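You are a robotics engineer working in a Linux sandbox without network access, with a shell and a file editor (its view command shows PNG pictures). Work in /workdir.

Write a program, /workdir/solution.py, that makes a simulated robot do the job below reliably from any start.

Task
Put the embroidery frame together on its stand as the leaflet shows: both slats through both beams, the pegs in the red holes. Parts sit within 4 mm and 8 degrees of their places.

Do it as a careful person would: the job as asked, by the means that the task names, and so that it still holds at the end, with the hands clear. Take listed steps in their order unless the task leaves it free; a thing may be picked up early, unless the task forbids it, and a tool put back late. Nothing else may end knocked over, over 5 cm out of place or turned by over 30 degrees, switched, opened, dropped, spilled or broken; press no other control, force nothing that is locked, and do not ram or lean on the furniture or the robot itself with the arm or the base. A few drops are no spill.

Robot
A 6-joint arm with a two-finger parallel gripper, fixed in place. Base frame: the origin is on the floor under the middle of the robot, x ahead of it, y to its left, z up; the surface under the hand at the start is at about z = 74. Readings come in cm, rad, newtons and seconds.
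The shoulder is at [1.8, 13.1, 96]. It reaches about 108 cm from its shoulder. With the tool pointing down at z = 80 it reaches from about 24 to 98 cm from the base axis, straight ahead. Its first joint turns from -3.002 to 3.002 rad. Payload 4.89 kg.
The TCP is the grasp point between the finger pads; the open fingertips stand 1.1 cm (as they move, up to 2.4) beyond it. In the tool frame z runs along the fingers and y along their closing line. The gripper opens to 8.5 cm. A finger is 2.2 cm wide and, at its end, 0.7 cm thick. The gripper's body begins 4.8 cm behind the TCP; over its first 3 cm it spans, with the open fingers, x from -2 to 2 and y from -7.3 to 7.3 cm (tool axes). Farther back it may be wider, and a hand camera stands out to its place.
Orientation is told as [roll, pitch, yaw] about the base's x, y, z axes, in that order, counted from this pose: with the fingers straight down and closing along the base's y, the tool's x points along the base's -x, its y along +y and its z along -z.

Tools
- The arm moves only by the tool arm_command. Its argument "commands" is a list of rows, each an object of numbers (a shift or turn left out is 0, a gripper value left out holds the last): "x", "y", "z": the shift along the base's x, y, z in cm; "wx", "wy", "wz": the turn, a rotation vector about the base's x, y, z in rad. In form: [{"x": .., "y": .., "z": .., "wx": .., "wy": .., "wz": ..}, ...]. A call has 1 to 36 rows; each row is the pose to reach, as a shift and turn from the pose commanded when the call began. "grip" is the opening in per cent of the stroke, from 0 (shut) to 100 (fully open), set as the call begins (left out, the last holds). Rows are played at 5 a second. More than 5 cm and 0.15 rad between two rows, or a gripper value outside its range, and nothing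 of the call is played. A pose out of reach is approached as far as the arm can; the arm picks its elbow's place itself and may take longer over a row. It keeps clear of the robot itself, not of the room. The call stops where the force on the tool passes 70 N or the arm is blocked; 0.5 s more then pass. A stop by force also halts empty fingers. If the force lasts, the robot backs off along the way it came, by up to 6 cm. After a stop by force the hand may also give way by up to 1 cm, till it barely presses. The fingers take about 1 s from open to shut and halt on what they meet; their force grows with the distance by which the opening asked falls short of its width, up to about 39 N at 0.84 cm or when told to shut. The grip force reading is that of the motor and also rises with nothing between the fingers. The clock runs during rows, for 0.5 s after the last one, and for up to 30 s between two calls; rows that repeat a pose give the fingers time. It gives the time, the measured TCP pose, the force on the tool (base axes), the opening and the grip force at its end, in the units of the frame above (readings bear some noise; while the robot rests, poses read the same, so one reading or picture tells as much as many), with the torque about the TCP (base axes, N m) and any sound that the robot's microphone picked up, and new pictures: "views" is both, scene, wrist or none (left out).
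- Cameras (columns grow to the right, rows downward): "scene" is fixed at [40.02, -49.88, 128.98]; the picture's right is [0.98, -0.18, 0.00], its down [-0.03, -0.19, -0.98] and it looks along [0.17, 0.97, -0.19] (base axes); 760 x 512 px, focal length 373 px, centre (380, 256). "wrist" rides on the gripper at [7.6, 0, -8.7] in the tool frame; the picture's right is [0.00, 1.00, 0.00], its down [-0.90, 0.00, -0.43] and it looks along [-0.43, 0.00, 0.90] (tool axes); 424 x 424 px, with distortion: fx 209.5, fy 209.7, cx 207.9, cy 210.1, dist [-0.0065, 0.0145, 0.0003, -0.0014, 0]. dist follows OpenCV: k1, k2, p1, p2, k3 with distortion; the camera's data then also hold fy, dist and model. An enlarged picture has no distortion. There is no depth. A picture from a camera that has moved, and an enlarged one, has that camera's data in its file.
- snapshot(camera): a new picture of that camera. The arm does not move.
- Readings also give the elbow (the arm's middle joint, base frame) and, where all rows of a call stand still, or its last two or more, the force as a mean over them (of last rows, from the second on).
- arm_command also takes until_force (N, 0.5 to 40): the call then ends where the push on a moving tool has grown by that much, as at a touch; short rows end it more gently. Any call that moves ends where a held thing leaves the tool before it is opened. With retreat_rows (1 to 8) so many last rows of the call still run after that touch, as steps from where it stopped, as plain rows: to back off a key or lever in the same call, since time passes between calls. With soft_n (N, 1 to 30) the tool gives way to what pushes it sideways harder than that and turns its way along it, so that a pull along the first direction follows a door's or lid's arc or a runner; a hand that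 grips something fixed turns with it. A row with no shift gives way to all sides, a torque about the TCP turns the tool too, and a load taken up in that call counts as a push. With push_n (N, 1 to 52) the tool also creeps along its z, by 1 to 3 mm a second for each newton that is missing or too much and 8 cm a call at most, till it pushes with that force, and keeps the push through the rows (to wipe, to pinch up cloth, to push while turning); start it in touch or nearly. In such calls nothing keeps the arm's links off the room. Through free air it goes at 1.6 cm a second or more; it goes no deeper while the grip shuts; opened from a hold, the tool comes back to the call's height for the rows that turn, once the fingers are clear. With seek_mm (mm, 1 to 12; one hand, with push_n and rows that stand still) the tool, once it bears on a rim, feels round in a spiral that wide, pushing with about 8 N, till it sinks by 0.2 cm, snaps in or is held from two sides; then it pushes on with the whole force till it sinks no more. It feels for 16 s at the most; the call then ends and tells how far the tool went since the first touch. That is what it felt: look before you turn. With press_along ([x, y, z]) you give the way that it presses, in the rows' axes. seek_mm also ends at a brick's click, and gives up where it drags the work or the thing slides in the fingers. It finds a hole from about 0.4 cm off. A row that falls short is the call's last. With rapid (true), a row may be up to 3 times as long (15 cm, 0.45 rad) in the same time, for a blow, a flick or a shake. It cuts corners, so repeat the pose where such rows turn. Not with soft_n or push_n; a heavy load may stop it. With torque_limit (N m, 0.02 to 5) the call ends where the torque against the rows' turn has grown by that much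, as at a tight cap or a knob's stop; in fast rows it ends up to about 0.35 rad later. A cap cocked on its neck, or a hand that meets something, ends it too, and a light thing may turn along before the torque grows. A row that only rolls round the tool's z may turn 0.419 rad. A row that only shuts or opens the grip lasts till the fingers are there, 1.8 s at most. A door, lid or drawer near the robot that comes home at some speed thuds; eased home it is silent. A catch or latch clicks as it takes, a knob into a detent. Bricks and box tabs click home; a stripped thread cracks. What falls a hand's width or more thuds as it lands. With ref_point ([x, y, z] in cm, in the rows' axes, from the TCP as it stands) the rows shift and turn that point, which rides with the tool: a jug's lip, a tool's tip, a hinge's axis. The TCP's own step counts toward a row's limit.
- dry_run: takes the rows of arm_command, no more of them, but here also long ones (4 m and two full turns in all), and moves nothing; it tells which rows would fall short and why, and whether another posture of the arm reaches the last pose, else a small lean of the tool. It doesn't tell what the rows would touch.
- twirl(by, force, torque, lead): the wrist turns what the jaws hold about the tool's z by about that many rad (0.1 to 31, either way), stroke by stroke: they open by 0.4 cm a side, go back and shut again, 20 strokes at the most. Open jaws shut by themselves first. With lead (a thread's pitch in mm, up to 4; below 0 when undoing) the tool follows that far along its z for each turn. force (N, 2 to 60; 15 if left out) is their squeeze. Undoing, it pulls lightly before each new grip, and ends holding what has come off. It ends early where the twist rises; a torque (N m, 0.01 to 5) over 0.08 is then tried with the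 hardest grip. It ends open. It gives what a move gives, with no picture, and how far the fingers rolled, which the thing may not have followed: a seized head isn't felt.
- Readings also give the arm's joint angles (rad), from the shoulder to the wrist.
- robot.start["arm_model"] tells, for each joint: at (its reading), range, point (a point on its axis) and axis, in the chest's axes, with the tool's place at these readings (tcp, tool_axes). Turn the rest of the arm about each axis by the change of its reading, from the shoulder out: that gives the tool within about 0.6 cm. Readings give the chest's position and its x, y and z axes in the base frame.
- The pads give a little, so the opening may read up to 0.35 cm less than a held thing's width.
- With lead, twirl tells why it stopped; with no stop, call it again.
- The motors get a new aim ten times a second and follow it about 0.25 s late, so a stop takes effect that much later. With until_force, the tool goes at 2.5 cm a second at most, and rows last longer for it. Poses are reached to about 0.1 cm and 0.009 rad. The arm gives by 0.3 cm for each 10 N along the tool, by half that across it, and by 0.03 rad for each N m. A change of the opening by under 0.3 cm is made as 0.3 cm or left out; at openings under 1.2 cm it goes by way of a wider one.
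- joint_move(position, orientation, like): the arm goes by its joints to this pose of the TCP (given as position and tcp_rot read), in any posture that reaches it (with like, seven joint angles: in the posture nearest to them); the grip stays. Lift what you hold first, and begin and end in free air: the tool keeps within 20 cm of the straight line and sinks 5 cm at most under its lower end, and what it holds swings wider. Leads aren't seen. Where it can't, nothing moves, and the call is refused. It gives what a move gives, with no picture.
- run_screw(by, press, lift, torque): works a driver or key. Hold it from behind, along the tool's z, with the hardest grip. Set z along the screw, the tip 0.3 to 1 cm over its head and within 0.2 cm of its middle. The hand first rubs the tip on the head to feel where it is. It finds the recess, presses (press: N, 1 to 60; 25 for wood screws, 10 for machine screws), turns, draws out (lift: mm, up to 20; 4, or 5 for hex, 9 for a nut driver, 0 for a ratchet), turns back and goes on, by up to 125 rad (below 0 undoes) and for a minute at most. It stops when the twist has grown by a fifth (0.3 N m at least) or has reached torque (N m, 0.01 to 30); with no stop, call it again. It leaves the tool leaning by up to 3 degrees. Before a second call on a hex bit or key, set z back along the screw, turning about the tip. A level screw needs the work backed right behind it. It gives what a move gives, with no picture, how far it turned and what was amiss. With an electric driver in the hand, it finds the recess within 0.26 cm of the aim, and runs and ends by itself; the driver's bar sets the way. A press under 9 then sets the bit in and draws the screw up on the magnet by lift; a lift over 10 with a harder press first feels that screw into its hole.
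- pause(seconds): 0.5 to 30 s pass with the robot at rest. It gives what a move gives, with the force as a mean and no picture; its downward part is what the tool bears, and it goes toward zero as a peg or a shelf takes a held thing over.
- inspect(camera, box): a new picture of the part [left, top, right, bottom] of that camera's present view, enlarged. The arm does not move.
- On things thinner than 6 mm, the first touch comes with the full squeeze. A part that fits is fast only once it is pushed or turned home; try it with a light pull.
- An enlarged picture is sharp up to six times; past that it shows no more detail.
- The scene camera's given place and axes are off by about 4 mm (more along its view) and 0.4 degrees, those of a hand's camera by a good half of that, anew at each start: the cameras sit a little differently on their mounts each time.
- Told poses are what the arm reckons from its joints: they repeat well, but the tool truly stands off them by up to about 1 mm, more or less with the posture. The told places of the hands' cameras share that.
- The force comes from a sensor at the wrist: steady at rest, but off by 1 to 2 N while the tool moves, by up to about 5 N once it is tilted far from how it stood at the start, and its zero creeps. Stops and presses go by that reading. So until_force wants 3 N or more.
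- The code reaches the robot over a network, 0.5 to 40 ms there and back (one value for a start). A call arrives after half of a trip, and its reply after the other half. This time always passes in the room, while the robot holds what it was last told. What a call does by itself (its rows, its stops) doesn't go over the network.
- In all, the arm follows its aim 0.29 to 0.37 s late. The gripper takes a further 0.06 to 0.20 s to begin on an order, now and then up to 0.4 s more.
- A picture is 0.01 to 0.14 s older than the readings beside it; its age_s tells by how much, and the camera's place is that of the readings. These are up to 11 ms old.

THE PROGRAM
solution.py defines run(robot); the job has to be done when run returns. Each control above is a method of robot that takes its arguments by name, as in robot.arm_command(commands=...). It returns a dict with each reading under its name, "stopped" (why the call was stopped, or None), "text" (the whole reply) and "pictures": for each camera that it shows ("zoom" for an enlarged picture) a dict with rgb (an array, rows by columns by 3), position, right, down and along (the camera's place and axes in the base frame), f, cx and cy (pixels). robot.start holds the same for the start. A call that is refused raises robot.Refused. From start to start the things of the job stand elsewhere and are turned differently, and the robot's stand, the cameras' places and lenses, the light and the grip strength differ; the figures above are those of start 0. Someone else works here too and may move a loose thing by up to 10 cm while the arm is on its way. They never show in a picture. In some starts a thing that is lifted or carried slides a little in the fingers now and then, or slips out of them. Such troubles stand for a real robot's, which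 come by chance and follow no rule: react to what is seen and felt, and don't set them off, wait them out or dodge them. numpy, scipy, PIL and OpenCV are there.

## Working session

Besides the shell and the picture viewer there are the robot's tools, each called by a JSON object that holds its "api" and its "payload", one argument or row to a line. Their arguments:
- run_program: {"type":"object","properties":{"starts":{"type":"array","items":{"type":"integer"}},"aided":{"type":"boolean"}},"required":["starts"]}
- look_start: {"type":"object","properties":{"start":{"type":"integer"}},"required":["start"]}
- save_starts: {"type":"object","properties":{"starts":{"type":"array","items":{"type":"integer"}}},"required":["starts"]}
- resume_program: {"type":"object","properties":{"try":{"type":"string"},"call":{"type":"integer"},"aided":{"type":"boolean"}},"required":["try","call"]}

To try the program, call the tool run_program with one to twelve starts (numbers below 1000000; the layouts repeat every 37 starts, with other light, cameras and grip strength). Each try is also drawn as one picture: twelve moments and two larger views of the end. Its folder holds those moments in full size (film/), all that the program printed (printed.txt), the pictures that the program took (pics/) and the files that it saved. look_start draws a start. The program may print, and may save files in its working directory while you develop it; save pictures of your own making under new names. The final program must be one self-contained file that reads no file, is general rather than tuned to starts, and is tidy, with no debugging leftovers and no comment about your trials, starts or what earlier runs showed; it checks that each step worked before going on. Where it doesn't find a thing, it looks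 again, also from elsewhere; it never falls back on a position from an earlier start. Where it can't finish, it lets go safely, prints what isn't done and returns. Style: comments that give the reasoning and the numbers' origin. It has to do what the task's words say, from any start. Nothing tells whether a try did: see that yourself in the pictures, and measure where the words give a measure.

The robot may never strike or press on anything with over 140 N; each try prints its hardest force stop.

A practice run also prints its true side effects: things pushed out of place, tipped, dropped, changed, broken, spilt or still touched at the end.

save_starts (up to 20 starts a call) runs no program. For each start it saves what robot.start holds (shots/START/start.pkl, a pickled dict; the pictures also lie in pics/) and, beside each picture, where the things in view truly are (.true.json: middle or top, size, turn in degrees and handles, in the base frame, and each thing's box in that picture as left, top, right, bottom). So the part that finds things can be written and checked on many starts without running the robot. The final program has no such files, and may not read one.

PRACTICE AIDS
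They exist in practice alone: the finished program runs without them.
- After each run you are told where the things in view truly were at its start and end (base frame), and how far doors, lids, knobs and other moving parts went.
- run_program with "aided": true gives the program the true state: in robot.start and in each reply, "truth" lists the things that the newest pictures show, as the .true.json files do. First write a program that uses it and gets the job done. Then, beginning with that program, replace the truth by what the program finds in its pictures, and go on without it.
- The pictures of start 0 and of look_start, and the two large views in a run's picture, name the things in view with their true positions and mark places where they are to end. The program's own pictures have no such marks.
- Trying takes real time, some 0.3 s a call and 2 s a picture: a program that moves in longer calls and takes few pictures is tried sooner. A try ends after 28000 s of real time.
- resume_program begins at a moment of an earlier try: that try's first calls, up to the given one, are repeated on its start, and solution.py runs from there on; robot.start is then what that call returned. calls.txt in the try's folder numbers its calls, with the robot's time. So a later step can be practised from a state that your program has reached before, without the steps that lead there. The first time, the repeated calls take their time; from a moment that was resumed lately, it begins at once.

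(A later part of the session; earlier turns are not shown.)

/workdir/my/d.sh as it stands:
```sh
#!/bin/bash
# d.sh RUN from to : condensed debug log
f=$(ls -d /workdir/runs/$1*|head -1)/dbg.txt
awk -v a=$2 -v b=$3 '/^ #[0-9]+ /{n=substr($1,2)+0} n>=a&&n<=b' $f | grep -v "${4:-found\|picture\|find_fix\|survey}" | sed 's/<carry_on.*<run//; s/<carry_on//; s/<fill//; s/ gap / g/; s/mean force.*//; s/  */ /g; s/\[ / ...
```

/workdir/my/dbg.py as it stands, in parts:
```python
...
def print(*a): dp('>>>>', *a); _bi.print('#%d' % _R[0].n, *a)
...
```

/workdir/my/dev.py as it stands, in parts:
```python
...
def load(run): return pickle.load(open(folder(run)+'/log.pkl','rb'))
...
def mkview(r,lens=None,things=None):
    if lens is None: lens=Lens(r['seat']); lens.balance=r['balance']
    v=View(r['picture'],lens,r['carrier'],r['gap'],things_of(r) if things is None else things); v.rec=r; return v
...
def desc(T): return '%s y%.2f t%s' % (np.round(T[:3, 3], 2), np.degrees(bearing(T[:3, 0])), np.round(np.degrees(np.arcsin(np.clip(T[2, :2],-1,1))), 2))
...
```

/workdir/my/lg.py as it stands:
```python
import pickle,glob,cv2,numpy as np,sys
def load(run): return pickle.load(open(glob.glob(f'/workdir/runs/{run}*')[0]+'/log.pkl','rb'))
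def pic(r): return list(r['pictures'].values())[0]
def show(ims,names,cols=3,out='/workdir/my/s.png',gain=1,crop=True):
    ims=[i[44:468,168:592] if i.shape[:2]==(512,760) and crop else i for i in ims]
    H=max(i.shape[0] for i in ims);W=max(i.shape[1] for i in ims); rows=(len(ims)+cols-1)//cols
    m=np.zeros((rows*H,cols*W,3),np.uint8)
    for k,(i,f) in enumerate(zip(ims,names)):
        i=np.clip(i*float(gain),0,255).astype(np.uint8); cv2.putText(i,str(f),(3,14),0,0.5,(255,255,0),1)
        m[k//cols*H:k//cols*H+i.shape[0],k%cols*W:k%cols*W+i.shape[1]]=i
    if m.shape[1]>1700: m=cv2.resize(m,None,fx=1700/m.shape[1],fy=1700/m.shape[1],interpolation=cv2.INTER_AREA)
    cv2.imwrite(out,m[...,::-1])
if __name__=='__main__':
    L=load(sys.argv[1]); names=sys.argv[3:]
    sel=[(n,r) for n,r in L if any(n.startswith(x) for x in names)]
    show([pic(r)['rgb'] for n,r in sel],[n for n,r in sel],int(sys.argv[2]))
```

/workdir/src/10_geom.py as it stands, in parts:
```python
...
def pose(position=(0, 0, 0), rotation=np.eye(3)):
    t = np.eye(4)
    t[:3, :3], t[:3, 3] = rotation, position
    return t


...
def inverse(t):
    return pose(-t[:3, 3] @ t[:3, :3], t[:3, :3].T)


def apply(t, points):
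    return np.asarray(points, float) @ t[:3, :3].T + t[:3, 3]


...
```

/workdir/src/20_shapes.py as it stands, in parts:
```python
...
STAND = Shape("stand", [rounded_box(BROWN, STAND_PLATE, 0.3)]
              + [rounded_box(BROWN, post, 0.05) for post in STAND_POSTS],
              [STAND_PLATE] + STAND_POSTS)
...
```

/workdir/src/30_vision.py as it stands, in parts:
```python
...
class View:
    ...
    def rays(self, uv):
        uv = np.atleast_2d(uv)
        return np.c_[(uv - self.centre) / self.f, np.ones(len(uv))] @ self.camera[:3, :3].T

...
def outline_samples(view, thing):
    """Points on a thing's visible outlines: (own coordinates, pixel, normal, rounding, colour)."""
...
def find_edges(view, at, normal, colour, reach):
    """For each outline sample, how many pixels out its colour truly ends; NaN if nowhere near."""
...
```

View /workdir/my/s.png

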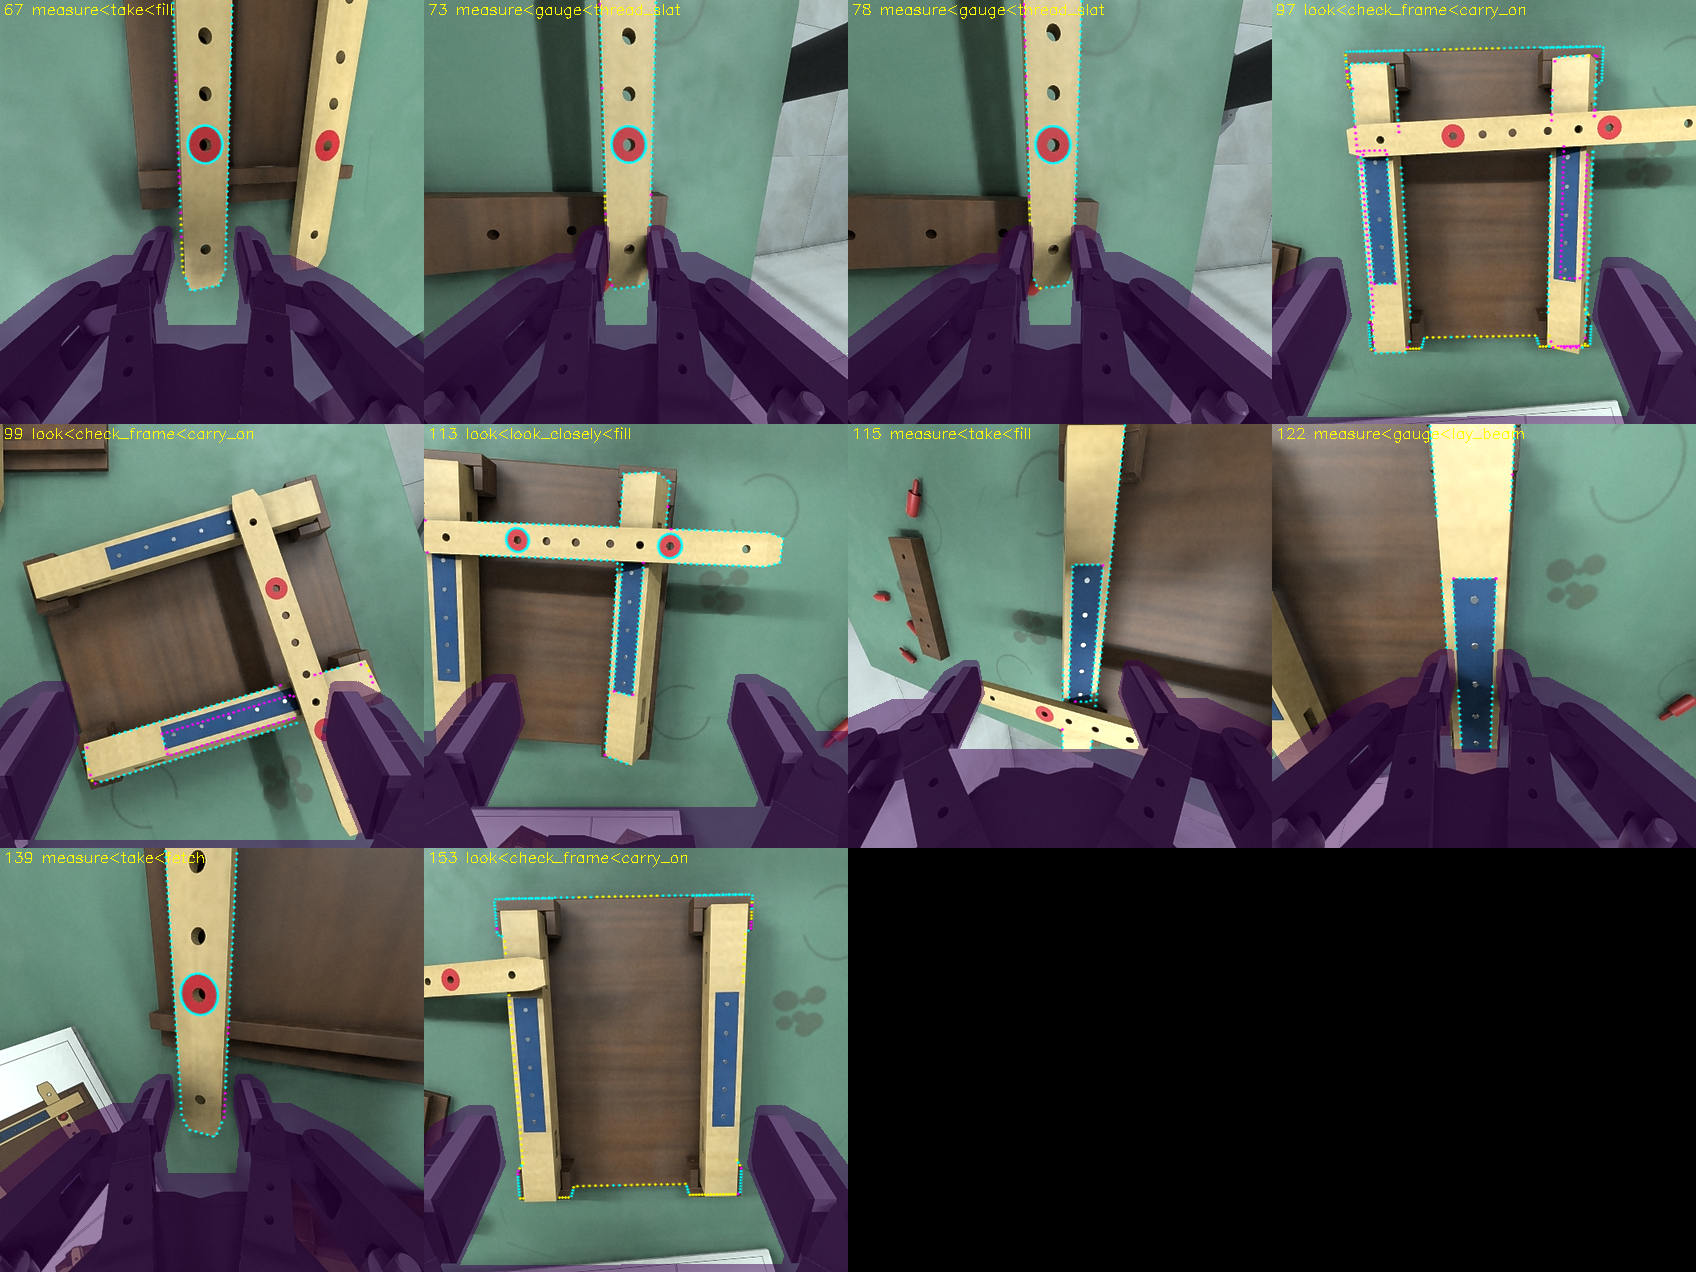

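```bash
cd /workdir && for s in 43 0 8; do echo == $s; grep '== seat' runs/014_start$s/dbg.txt; my/d.sh 014_start$s 0 999 | awk '/== take/{print substr($0,1,16), $(NF-17),$(NF-16),$(NF-15),$(NF-14),$(NF-13),$(NF-12)} /in hand off/{h=1} /release/{h=0} h&&/fit measure/{print "   ",$4,substr($0,index($0,"moved"))} /pin_to_hole/{print} /set_peg.*TOUCH/{print "    touch",$(NF-7)}' ; done | cut -c1-150 | head -120
cd my; cat > t8.py <<'E'
from dev import *
for run in ('013','014_start43','014_start0','014_start8','014_start27'):
    r=[r for r in load(run) if 'check_frame' in r['where']][0]
    v=mkview(r); st=[t for t in v.things if t.shape is STAND][0]; st.pose=r['fits'][0][2]
    own,at,n,ro,c=outline_samples(v,st); off=find_edges(v,at,n,c,5); sc=v.f/apply(inverse(v.camera)@st.pose,own)[:,2]; o=off/sc
    pl=own[:,2]<2
    g={'x-':pl&(own[:,0]<-14.4)&(abs(own[:,1])<10),'x+':pl&(own[:,0]>14.4)&(abs(own[:,1])<10),'y-':pl&(own[:,1]<-11)&(abs(own[:,0])<13),'y+':pl&(own[:,1]>11)&(abs(own[:,0])<13)}
    po=own[:,2]>4; nx=(v.rays(at+n)-v.rays(at))@st.pose[:3,:3]; ax=abs(nx[:,0])>abs(nx[:,1])
    g.update({'px-':po&ax&(own[:,0]<0),'px+':po&ax&(own[:,0]>0),'py-':po&~ax&(own[:,1]<0),'py+':po&~ax&(own[:,1]>0)})
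    print(run,desc(st.pose),' '.join('%s %.2f(%d)'%(k,np.nanmedian(o[m]),m.sum()) for k,m in g.items() if m.any()))
E
python t8.py 2>/dev/null
```

```text
== 43
== seat [-0.14  0.02 -0.08] [-0.0003 -0.0005  0.0002]
== take beam at  t[0. 0] cost 0.0 along 0.0
    q0.99 moved [0.03 0.08 -0.04] [-0.21 -0.64 0.11]
== take beam at  t[0 0] cost 0.8 along -3.0
    q0.97 moved [-0.02 0.02 0.04] [0.18 -0.1 -0.15]
== take slat at  t[0 0] cost 0.6 along -12.4
    q1.00 moved [0. -0.01 0.06] [-0.35 -0.44 -0.07]
    q0.98 moved [-0.01 -0.02 0.11] [0.12 -0.47 -0.14]
== take slat at  t[0 0] cost 1.0 along -12.4
    q0.99 moved [0. -0.01 0.04] [0.56 -0.38 0.04]
    q1.00 moved [-0.01 -0.02 0.08] [0.21 -0.42 -0.05]
== take peg at [ t[0 0] cost 1.1 along -2.0
== take peg at [ t[0 0] cost 1.1 along -2.0
    q1.00 moved [0.01 -0.03 0 ] [0 0 -0.27]
    q0.94 moved [-0.02 0.03 0 ] [0 0 -0.82]
    q1.00 moved [0 -0.06 0 ] [0. 0 0.99]
    touch 82.98]
== take peg at [ t[0. 0] cost 1.9 along -2.0
    q0.93 moved [0 0 0] [0. 0 -0.35]
    touch 82.79]
== take peg at [ t[0 0] cost 1.8 along -2.0
    q0.99 moved [0.08 -0.05 0 ] [0. 0 -0.62]
    touch 82.93]
== take peg at [ 0] cost 0.2 along -0.5 fingers
== take peg at [ t[0 0] cost 1.8 along -2.0
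    q0.95 moved [0 -0.08 0 ] [0. 0 -1.94]
    touch 82.85]
== 0
== seat [-0.03  0.12  0.46] [-0.0004 -0.0006  0.0004]
== take beam at  t[0 0] cost 0.0 along 0.0
    q0.99 moved [0.01 0.02 0.04] [-0.18 -0.11 0 ]
== take beam at  t[0. 0] cost 0.8 along 3.0
    q0.99 moved [0 0.02 0.01] [-0.02 -0.13 0.09]
== take slat at  t[0. 0] cost 0.5 along -12.4
    q0.99 moved [0.01 0.01 0.01] [-0.18 -0.17 -0.03]
    q0.99 moved [0 -0.01 0.06] [0.2 -0.33 -0.08]
== take slat at  t[0. 0] cost 1.3 along -12.4
    q1.00 moved [0. -0.01 0.04] [-0.14 -0.3 -0.06]
    q0.98 moved [0 -0.02 0.04] [0.16 -0.15 -0.09]
== take peg at [ 0] cost 0.0 along -1.5 fingers
== take peg at [ t[0. 0] cost 1.1 along -2.0
    q1.00 moved [-0.01 -0.01 0 ] [0. 0 -0.09]
    touch 84.35]
    touch 83.08]
== take peg at [ 0] cost 1.3 along -2.5 fingers
== take peg at [ t[0 0] cost 1.1 along -2.0
    q1.00 moved [0.03 -0.06 0 ] [0 0 -0.88]
    touch 83.03]
== take peg at [ 0] cost 2.5 along -1.5 fingers
== take peg at [ t[0. 0] cost 1.1 along -2.0
    q1.00 moved [0. -0.02 0 ] [0 0 0.13]
    touch 84.27]
    touch 83.07]
== take peg at [ 0] cost 2.0 along -1.5 fingers
== take peg at [ t[0 0] cost 1.1 along -2.0
    q1.00 moved [0.01 0.01 0 ] [0. 0 -0.17]
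    touch 82.97]
== 8
== seat [ 0.09  0.27 -0.07] [-0.0054  0.0005  0.0003]
== take beam at  t[0 0] cost 1.0 along 0.0
    q0.95 moved [0. 0.05 0.04] [-0.52 -0.12 0 ]
== take beam at  t[0 0] cost 0.8 along -3.0
    q0.99 moved [-0.02 0.01 -0.5 ] [0.2 4.6 0.03]
== take slat at  t[0 0] cost 0.3 along -12.4
    q1.00 moved [0. 0.01 0.01] [0.12 -0.15 0.03]
    q1.00 moved [-0.01 0.02 0.07] [0.03 -0.24 0.05]
== take slat at  t[0 0] cost 1.3 along -12.4
    q0.99 moved [0 0.02 -0.03] [0.26 -0.03 0.01]
    q1.00 moved [-0.28 0.02 0 ] [0.12 -0.46 0.09]
== take peg at [ t[0 0] cost 1.1 along -2.0
    q1.00 moved [-0.02 -0.01 0 ] [0 0 0.3]
    touch 84.22]
    touch 82.98]
== take peg at [ t[0. 0] cost 3.5 along -2.0
== take peg at [ 0] cost 0.9 along -2.5 fingers
    q0.83 moved [-0.06 0 0 ] [0 0 0.19]
    q0.67 moved [0.04 0.01 0 ] [0 0 0.01]
== take peg at [ t[0. 0] cost 1.1 along -2.0
    q1.00 moved [0. -0.06 0 ] [0 0 0.69]
    touch 82.97]
== take peg at [ 0] cost 0.2 along -2.5 fingers
== take peg at [ t[0 0] cost 1.8 along -2.0
    q1.00 moved [0.19 -0.06 0 ] [0 0 0.03]
    touch 83.12]
== take peg at [ 0] cost 2.5 along -1.5 fingers
== take peg at [ t[0 0] cost 1.1 along -2.0
    q1.00 moved [0. -0.05 0 ] [0 0 0.11]
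    touch 83.03]
013 [51.08 35.   74.  ] y44.75 t[-0.  0.] x- 0.03(20) x+ 0.03(21) y- 0.01(40) y+ 0.03(35) px- 0.09(34) px+ 0.15(36) py- 0.03(25) py+ 0.05(14)
014_start43 [51.23 35.01 74.  ] y44.86 t[ 0. -0.] x- 0.01(21) x+ 0.04(21) y- -0.00(39) y+ -0.02(36) px- 0.08(36) px+ 0.11(33) py- 0.00(26) py+ 0.02(13)
014_start0 [61.03 47.37 74.  ] y42.66 t[ 0. -0.] x- -0.01(36) x+ 0.07(19) y- 0.00(38) y+ -0.01(39) px- 0.08(38) px+ 0.13(34) py- 0.01(22) py+ 0.03(25)
014_start8 [48.38 41.21 74.  ] y46.05 t[-0. -0.] x- 0.01(21) x+ 0.03(21) y- 0.00(39) y+ -0.04(38) px- 0.10(34) px+ 0.13(37) py- 0.01(24) py+ 0.06(24)
014_start27 [64.69 55.01 74.  ] y44.47 t[ 0. -0.] x- -0.01(36) x+ 0.10(19) y- 0.00(38) y+ -0.04(39) px- 0.11(38) px+ 0.15(34) py- 0.01(22) py+ 0.06(25)
```

```bash
cd /workdir && ls && wc -l src/*.py && cat src/10_geom.py src/20_shapes.py
```

```text
my
pics
runs
shots
solution.py
src
start0
  105 src/10_geom.py
  176 src/20_shapes.py
  258 src/30_vision.py
  174 src/35_finding.py
  141 src/40_arm.py
  178 src/50_bench.py
  151 src/60_plans.py
  369 src/70_job.py
 1552 total
import collections
import functools
import itertools

import cv2
import numpy as np
from scipy.ndimage import gaussian_filter1d
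from scipy.spatial import ConvexHull
from scipy.spatial.transform import Rotation

# ----------------------------------------------------------------------------
# Geometry. Lengths are cm, angles rad, and a pose is a 4 x 4 matrix.
# ----------------------------------------------------------------------------

EX, EY, UP = np.eye(3)


def unit(v):
    return np.asarray(v, float) / max(np.linalg.norm(v), 1e-12)


def heading(angle):
    return np.array([np.cos(angle), np.sin(angle), 0.0])


def bearing(v):
    return np.arctan2(v[1], v[0])


def rot(rotvec):
    return cv2.Rodrigues(np.asarray(rotvec, float))[0]


def rotvec(matrix):
    return Rotation.from_matrix(matrix[:3, :3]).as_rotvec()


def pose(position=(0, 0, 0), rotation=np.eye(3)):
    t = np.eye(4)
    t[:3, :3], t[:3, 3] = rotation, position
    return t


def flat_pose(position, yaw):
    return pose(position, rot(yaw * UP))


def inverse(t):
    return pose(-t[:3, 3] @ t[:3, :3], t[:3, :3].T)


def apply(t, points):
    return np.asarray(points, float) @ t[:3, :3].T + t[:3, 3]


def shifted(t, shift):
    return pose(t[:3, 3] + shift, t[:3, :3])


def nudged(t, step):
    """The pose after a shift and a turn (six numbers) in its own axes."""
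    return t @ pose(step[:3], rot(step[3:]))


def swung(t, centre, turn):
    """The pose after a turn (a rotation vector) about a point."""
    return pose(centre, rot(turn)) @ shifted(t, -centre)


def reversed_ends(t):
    """The same place for a bar whose two ends are alike."""
    return t @ np.diag([-1.0, -1.0, 1.0, 1.0])


def wrapped(angle):
    return (angle + np.pi) % (2 * np.pi) - np.pi


def turn_between(a, b):
    """The shortest rotation that takes direction a to direction b."""
    axis = np.cross(a, b)
    return rot(unit(axis) * np.arctan2(np.linalg.norm(axis), np.dot(a, b)))


def distance(a, b):
    return np.linalg.norm(a[:3, 3] - b[:3, 3])


def angle_between(a, b):
    return np.linalg.norm(rotvec(a[:3, :3].T @ b[:3, :3]))


def corners(box):
    """A box is ((x0, x1), (y0, y1), (z0, z1))."""
    return np.array(list(itertools.product(*box)), float)


def lattice(ends, spacing):
    """Points that fill a solid with eight corners, listed in the order of corners()."""
    cube = np.reshape(ends, (2, 2, 2, 3))
    shares = [np.linspace(0, 1, 1 + max(1, int(np.ceil(
        np.linalg.norm(np.diff(cube, axis=k), axis=3).max() / spacing)))) for k in range(3)]
    return np.einsum("ai,bj,ck,ijkn->abcn", *[np.c_[1 - s, s] for s in shares], cube).reshape(-1, 3)


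# ----------------------------------------------------------------------------
# The kit. All sizes were measured in enlarged pictures of the hand camera.
# ----------------------------------------------------------------------------

OTHER, GREEN, WOOD, BROWN, RED, BLUE, WHITE, HAND = range(8)

TABLE_Z = 74.0
BEAM_HALF = np.array([13.0, 1.5, 1.55])
SLAT_HALF = np.array([15.0, 1.3, 0.4])
CRADLE_Y = 8.45         # the beams lie this far to either side of the stand's middle
CRADLE_FLOOR = 4.0      # above the table; the cradles' walls are 1.2 higher
CRADLE_WALL = 1.2
BEAM_TOP = CRADLE_FLOOR + 2 * BEAM_HALF[2]
SLOT_X = 8.1            # slots from the beam's middle, at half its height
RING_X = 6.2            # red holes from the slat's middle
PEG_RADIUS = 0.7
PEG_HEAD = 3.0
PEG_PIN = 1.6


class Patch:
    """A convex piece of one colour; its outline is what a picture is matched to."""

    def __init__(self, colour, points, rounding=0.0, painted=False):
        self.colour, self.points = colour, np.asarray(points, float)
        self.rounding = rounding    # radius of its edges, around the points
        self.painted = painted      # lies on the top face and shows from above only


class Shape:
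    """How a kind of thing looks (patches) and what room it takes (boxes)."""

    def __init__(self, name, patches, boxes):
        self.name, self.patches, self.boxes = name, patches, np.array(boxes, float)
        self.colour = patches[0].colour
        self.filling = np.vstack([lattice(corners(box), 0.8) for box in self.boxes])
        self.bounds = np.array([self.boxes[:, :, 0].min(0), self.boxes[:, :, 1].max(0)])


def circle(radius, count=40):
    return radius * np.array([heading(a) for a in np.arange(count) * 2 * np.pi / count])


def rounded_box(colour, box, radius):
    return Patch(colour, corners(np.array(box) + [radius, -radius]), radius)


def bar(stations):
    """Corners of cross sections (x, half width, half height) along a bar."""
    return np.vstack([corners(((x,), (-w, w), (-h, h))) for x, w, h in stations])


def turned(stations):
    """Points on circles (x, radius) about the x axis."""
    return np.vstack([np.roll(circle(r), 1, axis=1) + x * EX for x, r in stations])


def centred(half):
    return [(-h, h) for h in half]


# Long things run along their x. Sections in between keep an outline whole when
# one end of a held bar lies behind the camera.
BEAM = Shape("beam", [
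    Patch(WOOD, bar([(x, *BEAM_HALF[1:]) for x in np.linspace(-13, 13, 5)])),
    Patch(BLUE, corners(((-6, 6), (-1, 1), (BEAM_HALF[2] + 0.05,))), painted=True),
], [centred(BEAM_HALF)])

SLAT = Shape("slat", [
    Patch(WOOD, bar([(x, *SLAT_HALF[1:]) for x in np.linspace(-13.8, 13.8, 7)]
                    + [(x, 0.95, 0.22) for x in (-15, 15)])),
    *[Patch(RED, circle(0.94) + (x, 0, 0.41), painted=True) for x in (-RING_X, RING_X)],
], [centred(SLAT_HALF)])

# A peg's origin is at its shoulder, and its pin points along x.
PEG = Shape("peg", [
    Patch(RED, turned([(-PEG_HEAD, 0.5), (0.3 - PEG_HEAD, PEG_RADIUS), (0, PEG_RADIUS)])),
    Patch(RED, turned([(0, 0.3), (PEG_PIN - 0.25, 0.3), (PEG_PIN, 0.18)])),
], [((-PEG_HEAD, 0), (-0.7, 0.7), (-0.7, 0.7)), ((0, PEG_PIN), (-0.3, 0.3), (-0.3, 0.3))])

# The things below have their origin on the table. The beams run along the stand's x.
STAND_PLATE = ((-14.8, 14.8), (-11.5, 11.5), (0, 2.0))
STAND_POSTS = [(sorted((11.15 * a, 14.05 * a)), (y - 2.55, y + 2.55), (2.0, CRADLE_FLOOR + CRADLE_WALL))
               for a in (-1, 1) for y in (-CRADLE_Y, CRADLE_Y)]
STAND = Shape("stand", [rounded_box(BROWN, STAND_PLATE, 0.3)]
              + [rounded_box(BROWN, post, 0.05) for post in STAND_POSTS],
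              [STAND_PLATE] + STAND_POSTS)

BLOCK_BOX = ((-10, 10), (-2.5, 2.5), (0, 2))
BLOCK = Shape("peg block", [rounded_box(BROWN, BLOCK_BOX, 0.02)], [BLOCK_BOX])

REST_BOXES = [((-10, 10), (-7.5, 7.5), (0, 0.9))] + [
    ((x - 0.45, x + 0.45), (-7.3, 7.3), (0.9, 1.9)) for x in (-7.9, 7.9)]
REST = Shape("slat rest", [rounded_box(BROWN, box, 0.05) for box in REST_BOXES], REST_BOXES)

# The leaflet leans back by 30 degrees from its front edge (x); y points to its back.
LEAFLET = Shape("leaflet", [
    Patch(WHITE, [(x, y, z) for x in (-20.6, 20.6) for y, z in ((0, 0), (15, 25.6))]),
], [((-20.6, 20.6), (15 * k / 10, 18), (2.56 * k, 2.56 * (k + 1))) for k in range(10)])


class Thing:
    def __init__(self, shape, place, slack=None):
        self.shape, self.pose = shape, place
        self.slack = slack              # the ways in which its pose is open to doubt
        self.share = 0.0                # how much of its outline matched when it was found
        self.sharpness = 0.0            # and with how many pixels a cm it was seen

    @property
    def position(self):
        return self.pose[:3, 3]

    @property
    def axis(self):
        return self.pose[:3, 0]

    def spine(self):
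        """Points along its middle line."""
        return apply(self.pose, np.outer(np.linspace(*self.shape.bounds[:, 0], 32)[1:-1], EX))

    def gap_to(self, points):
        """Each point's distance from the thing, below 0 inside it."""
        local = apply(inverse(self.pose), points)[:, None]
        out = np.maximum(self.shape.boxes[:, :, 0] - local, local - self.shape.boxes[:, :, 1])
        return (np.linalg.norm(np.maximum(out, 0), axis=2) + np.minimum(out.max(2), 0)).min(1)

    def entry(self, eye, points):
        """How far along the ray from the eye (1 at its point) the thing begins; inf if missed."""
        start = apply(inverse(self.pose), eye)
        rays = apply(inverse(self.pose), points) - start + 1e-9
        faces = (self.shape.boxes - start[:, None]) / rays[:, None, :, None]
        near, far = faces.min(3).max(2), faces.max(3).min(2)
        return np.where((near < far) & (near > 0), near, np.inf).min(1)


# ----------------------------------------------------------------------------
# The hand, in the tool's axes: the maker's figures, and the rest from pictures.
# ----------------------------------------------------------------------------

FULL_GAP = 8.53
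CAMERA = pose((7.576, 0, -8.718),
              np.array([[0, 1, 0], unit([-0.903, 0, -0.43]), unit([-0.43, 0, 0.903])]).T)


def fingertip(gap):
    """How far the tips stand beyond the TCP: the fingers swing on 5.7 cm links."""
    return np.sqrt(5.715 ** 2 - (gap / 2 - 0.5) ** 2) - 3.25


def hand_pieces(gap):
    """The eight corners of each convex piece of both fingers and the palm."""
    tip, pad = fingertip(gap), gap / 2
    sections = [corners(((-half, half), (inner, outer), (z,))) for z, half, inner, outer in (
        (tip, 1.1, pad, pad + 0.7), (tip - 1.0, 1.1, pad, pad + 1.3),
        (tip - 3.7, 1.1, pad, pad + 1.3), (tip - 4.0, 2.0, pad, pad + 1.7),
        (tip - 5.6, 2.0, 0.7 * pad, pad + 3.2), (-8.0, 2.0, 0.5, 6.2 + 0.13 * gap))]
    finger = [np.vstack(pair) for pair in zip(sections, sections[1:])]
    palm = corners(((-2.0, 2.0), (-3.0, 3.0), (-5.0, -9.5)))
    return finger + [piece * (1, -1, 1) for piece in finger] + [palm]


@functools.lru_cache(maxsize=None)
def hand_balls(gap):
    """Balls (x, y, z, radius) that stand for the hand; the fingers' ends are drawn finely."""
    groups = [(lattice(piece, 0.45), 0.0) if piece[:, 2].min() > fingertip(gap) - 3.8
              else (lattice(piece, 1.6), 0.3) for piece in hand_pieces(gap)]
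    groups += [
        (apply(CAMERA, lattice(corners(((-1.2, 1.2), (-1.2, 1.2), (-2.4, 0))), 1.2)), 0.3),
        (np.linspace((8.1, 0, -9.8), (3.5, 0, -14), 5), 1.2),                       # its strut
        (lattice(corners(((-5.4, -3), (-2.2, 2.2), (-12.3, -8.3))), 1.4), 0.3),     # plug box
        (circle(3.75, 20) - 8.5 * UP, 0.3),
        (np.outer([-12.5, -15, -18, -21], UP), 4.6),
    ]
    return np.vstack([np.c_[points, np.full(len(points), radius)] for points, radius in groups])
```

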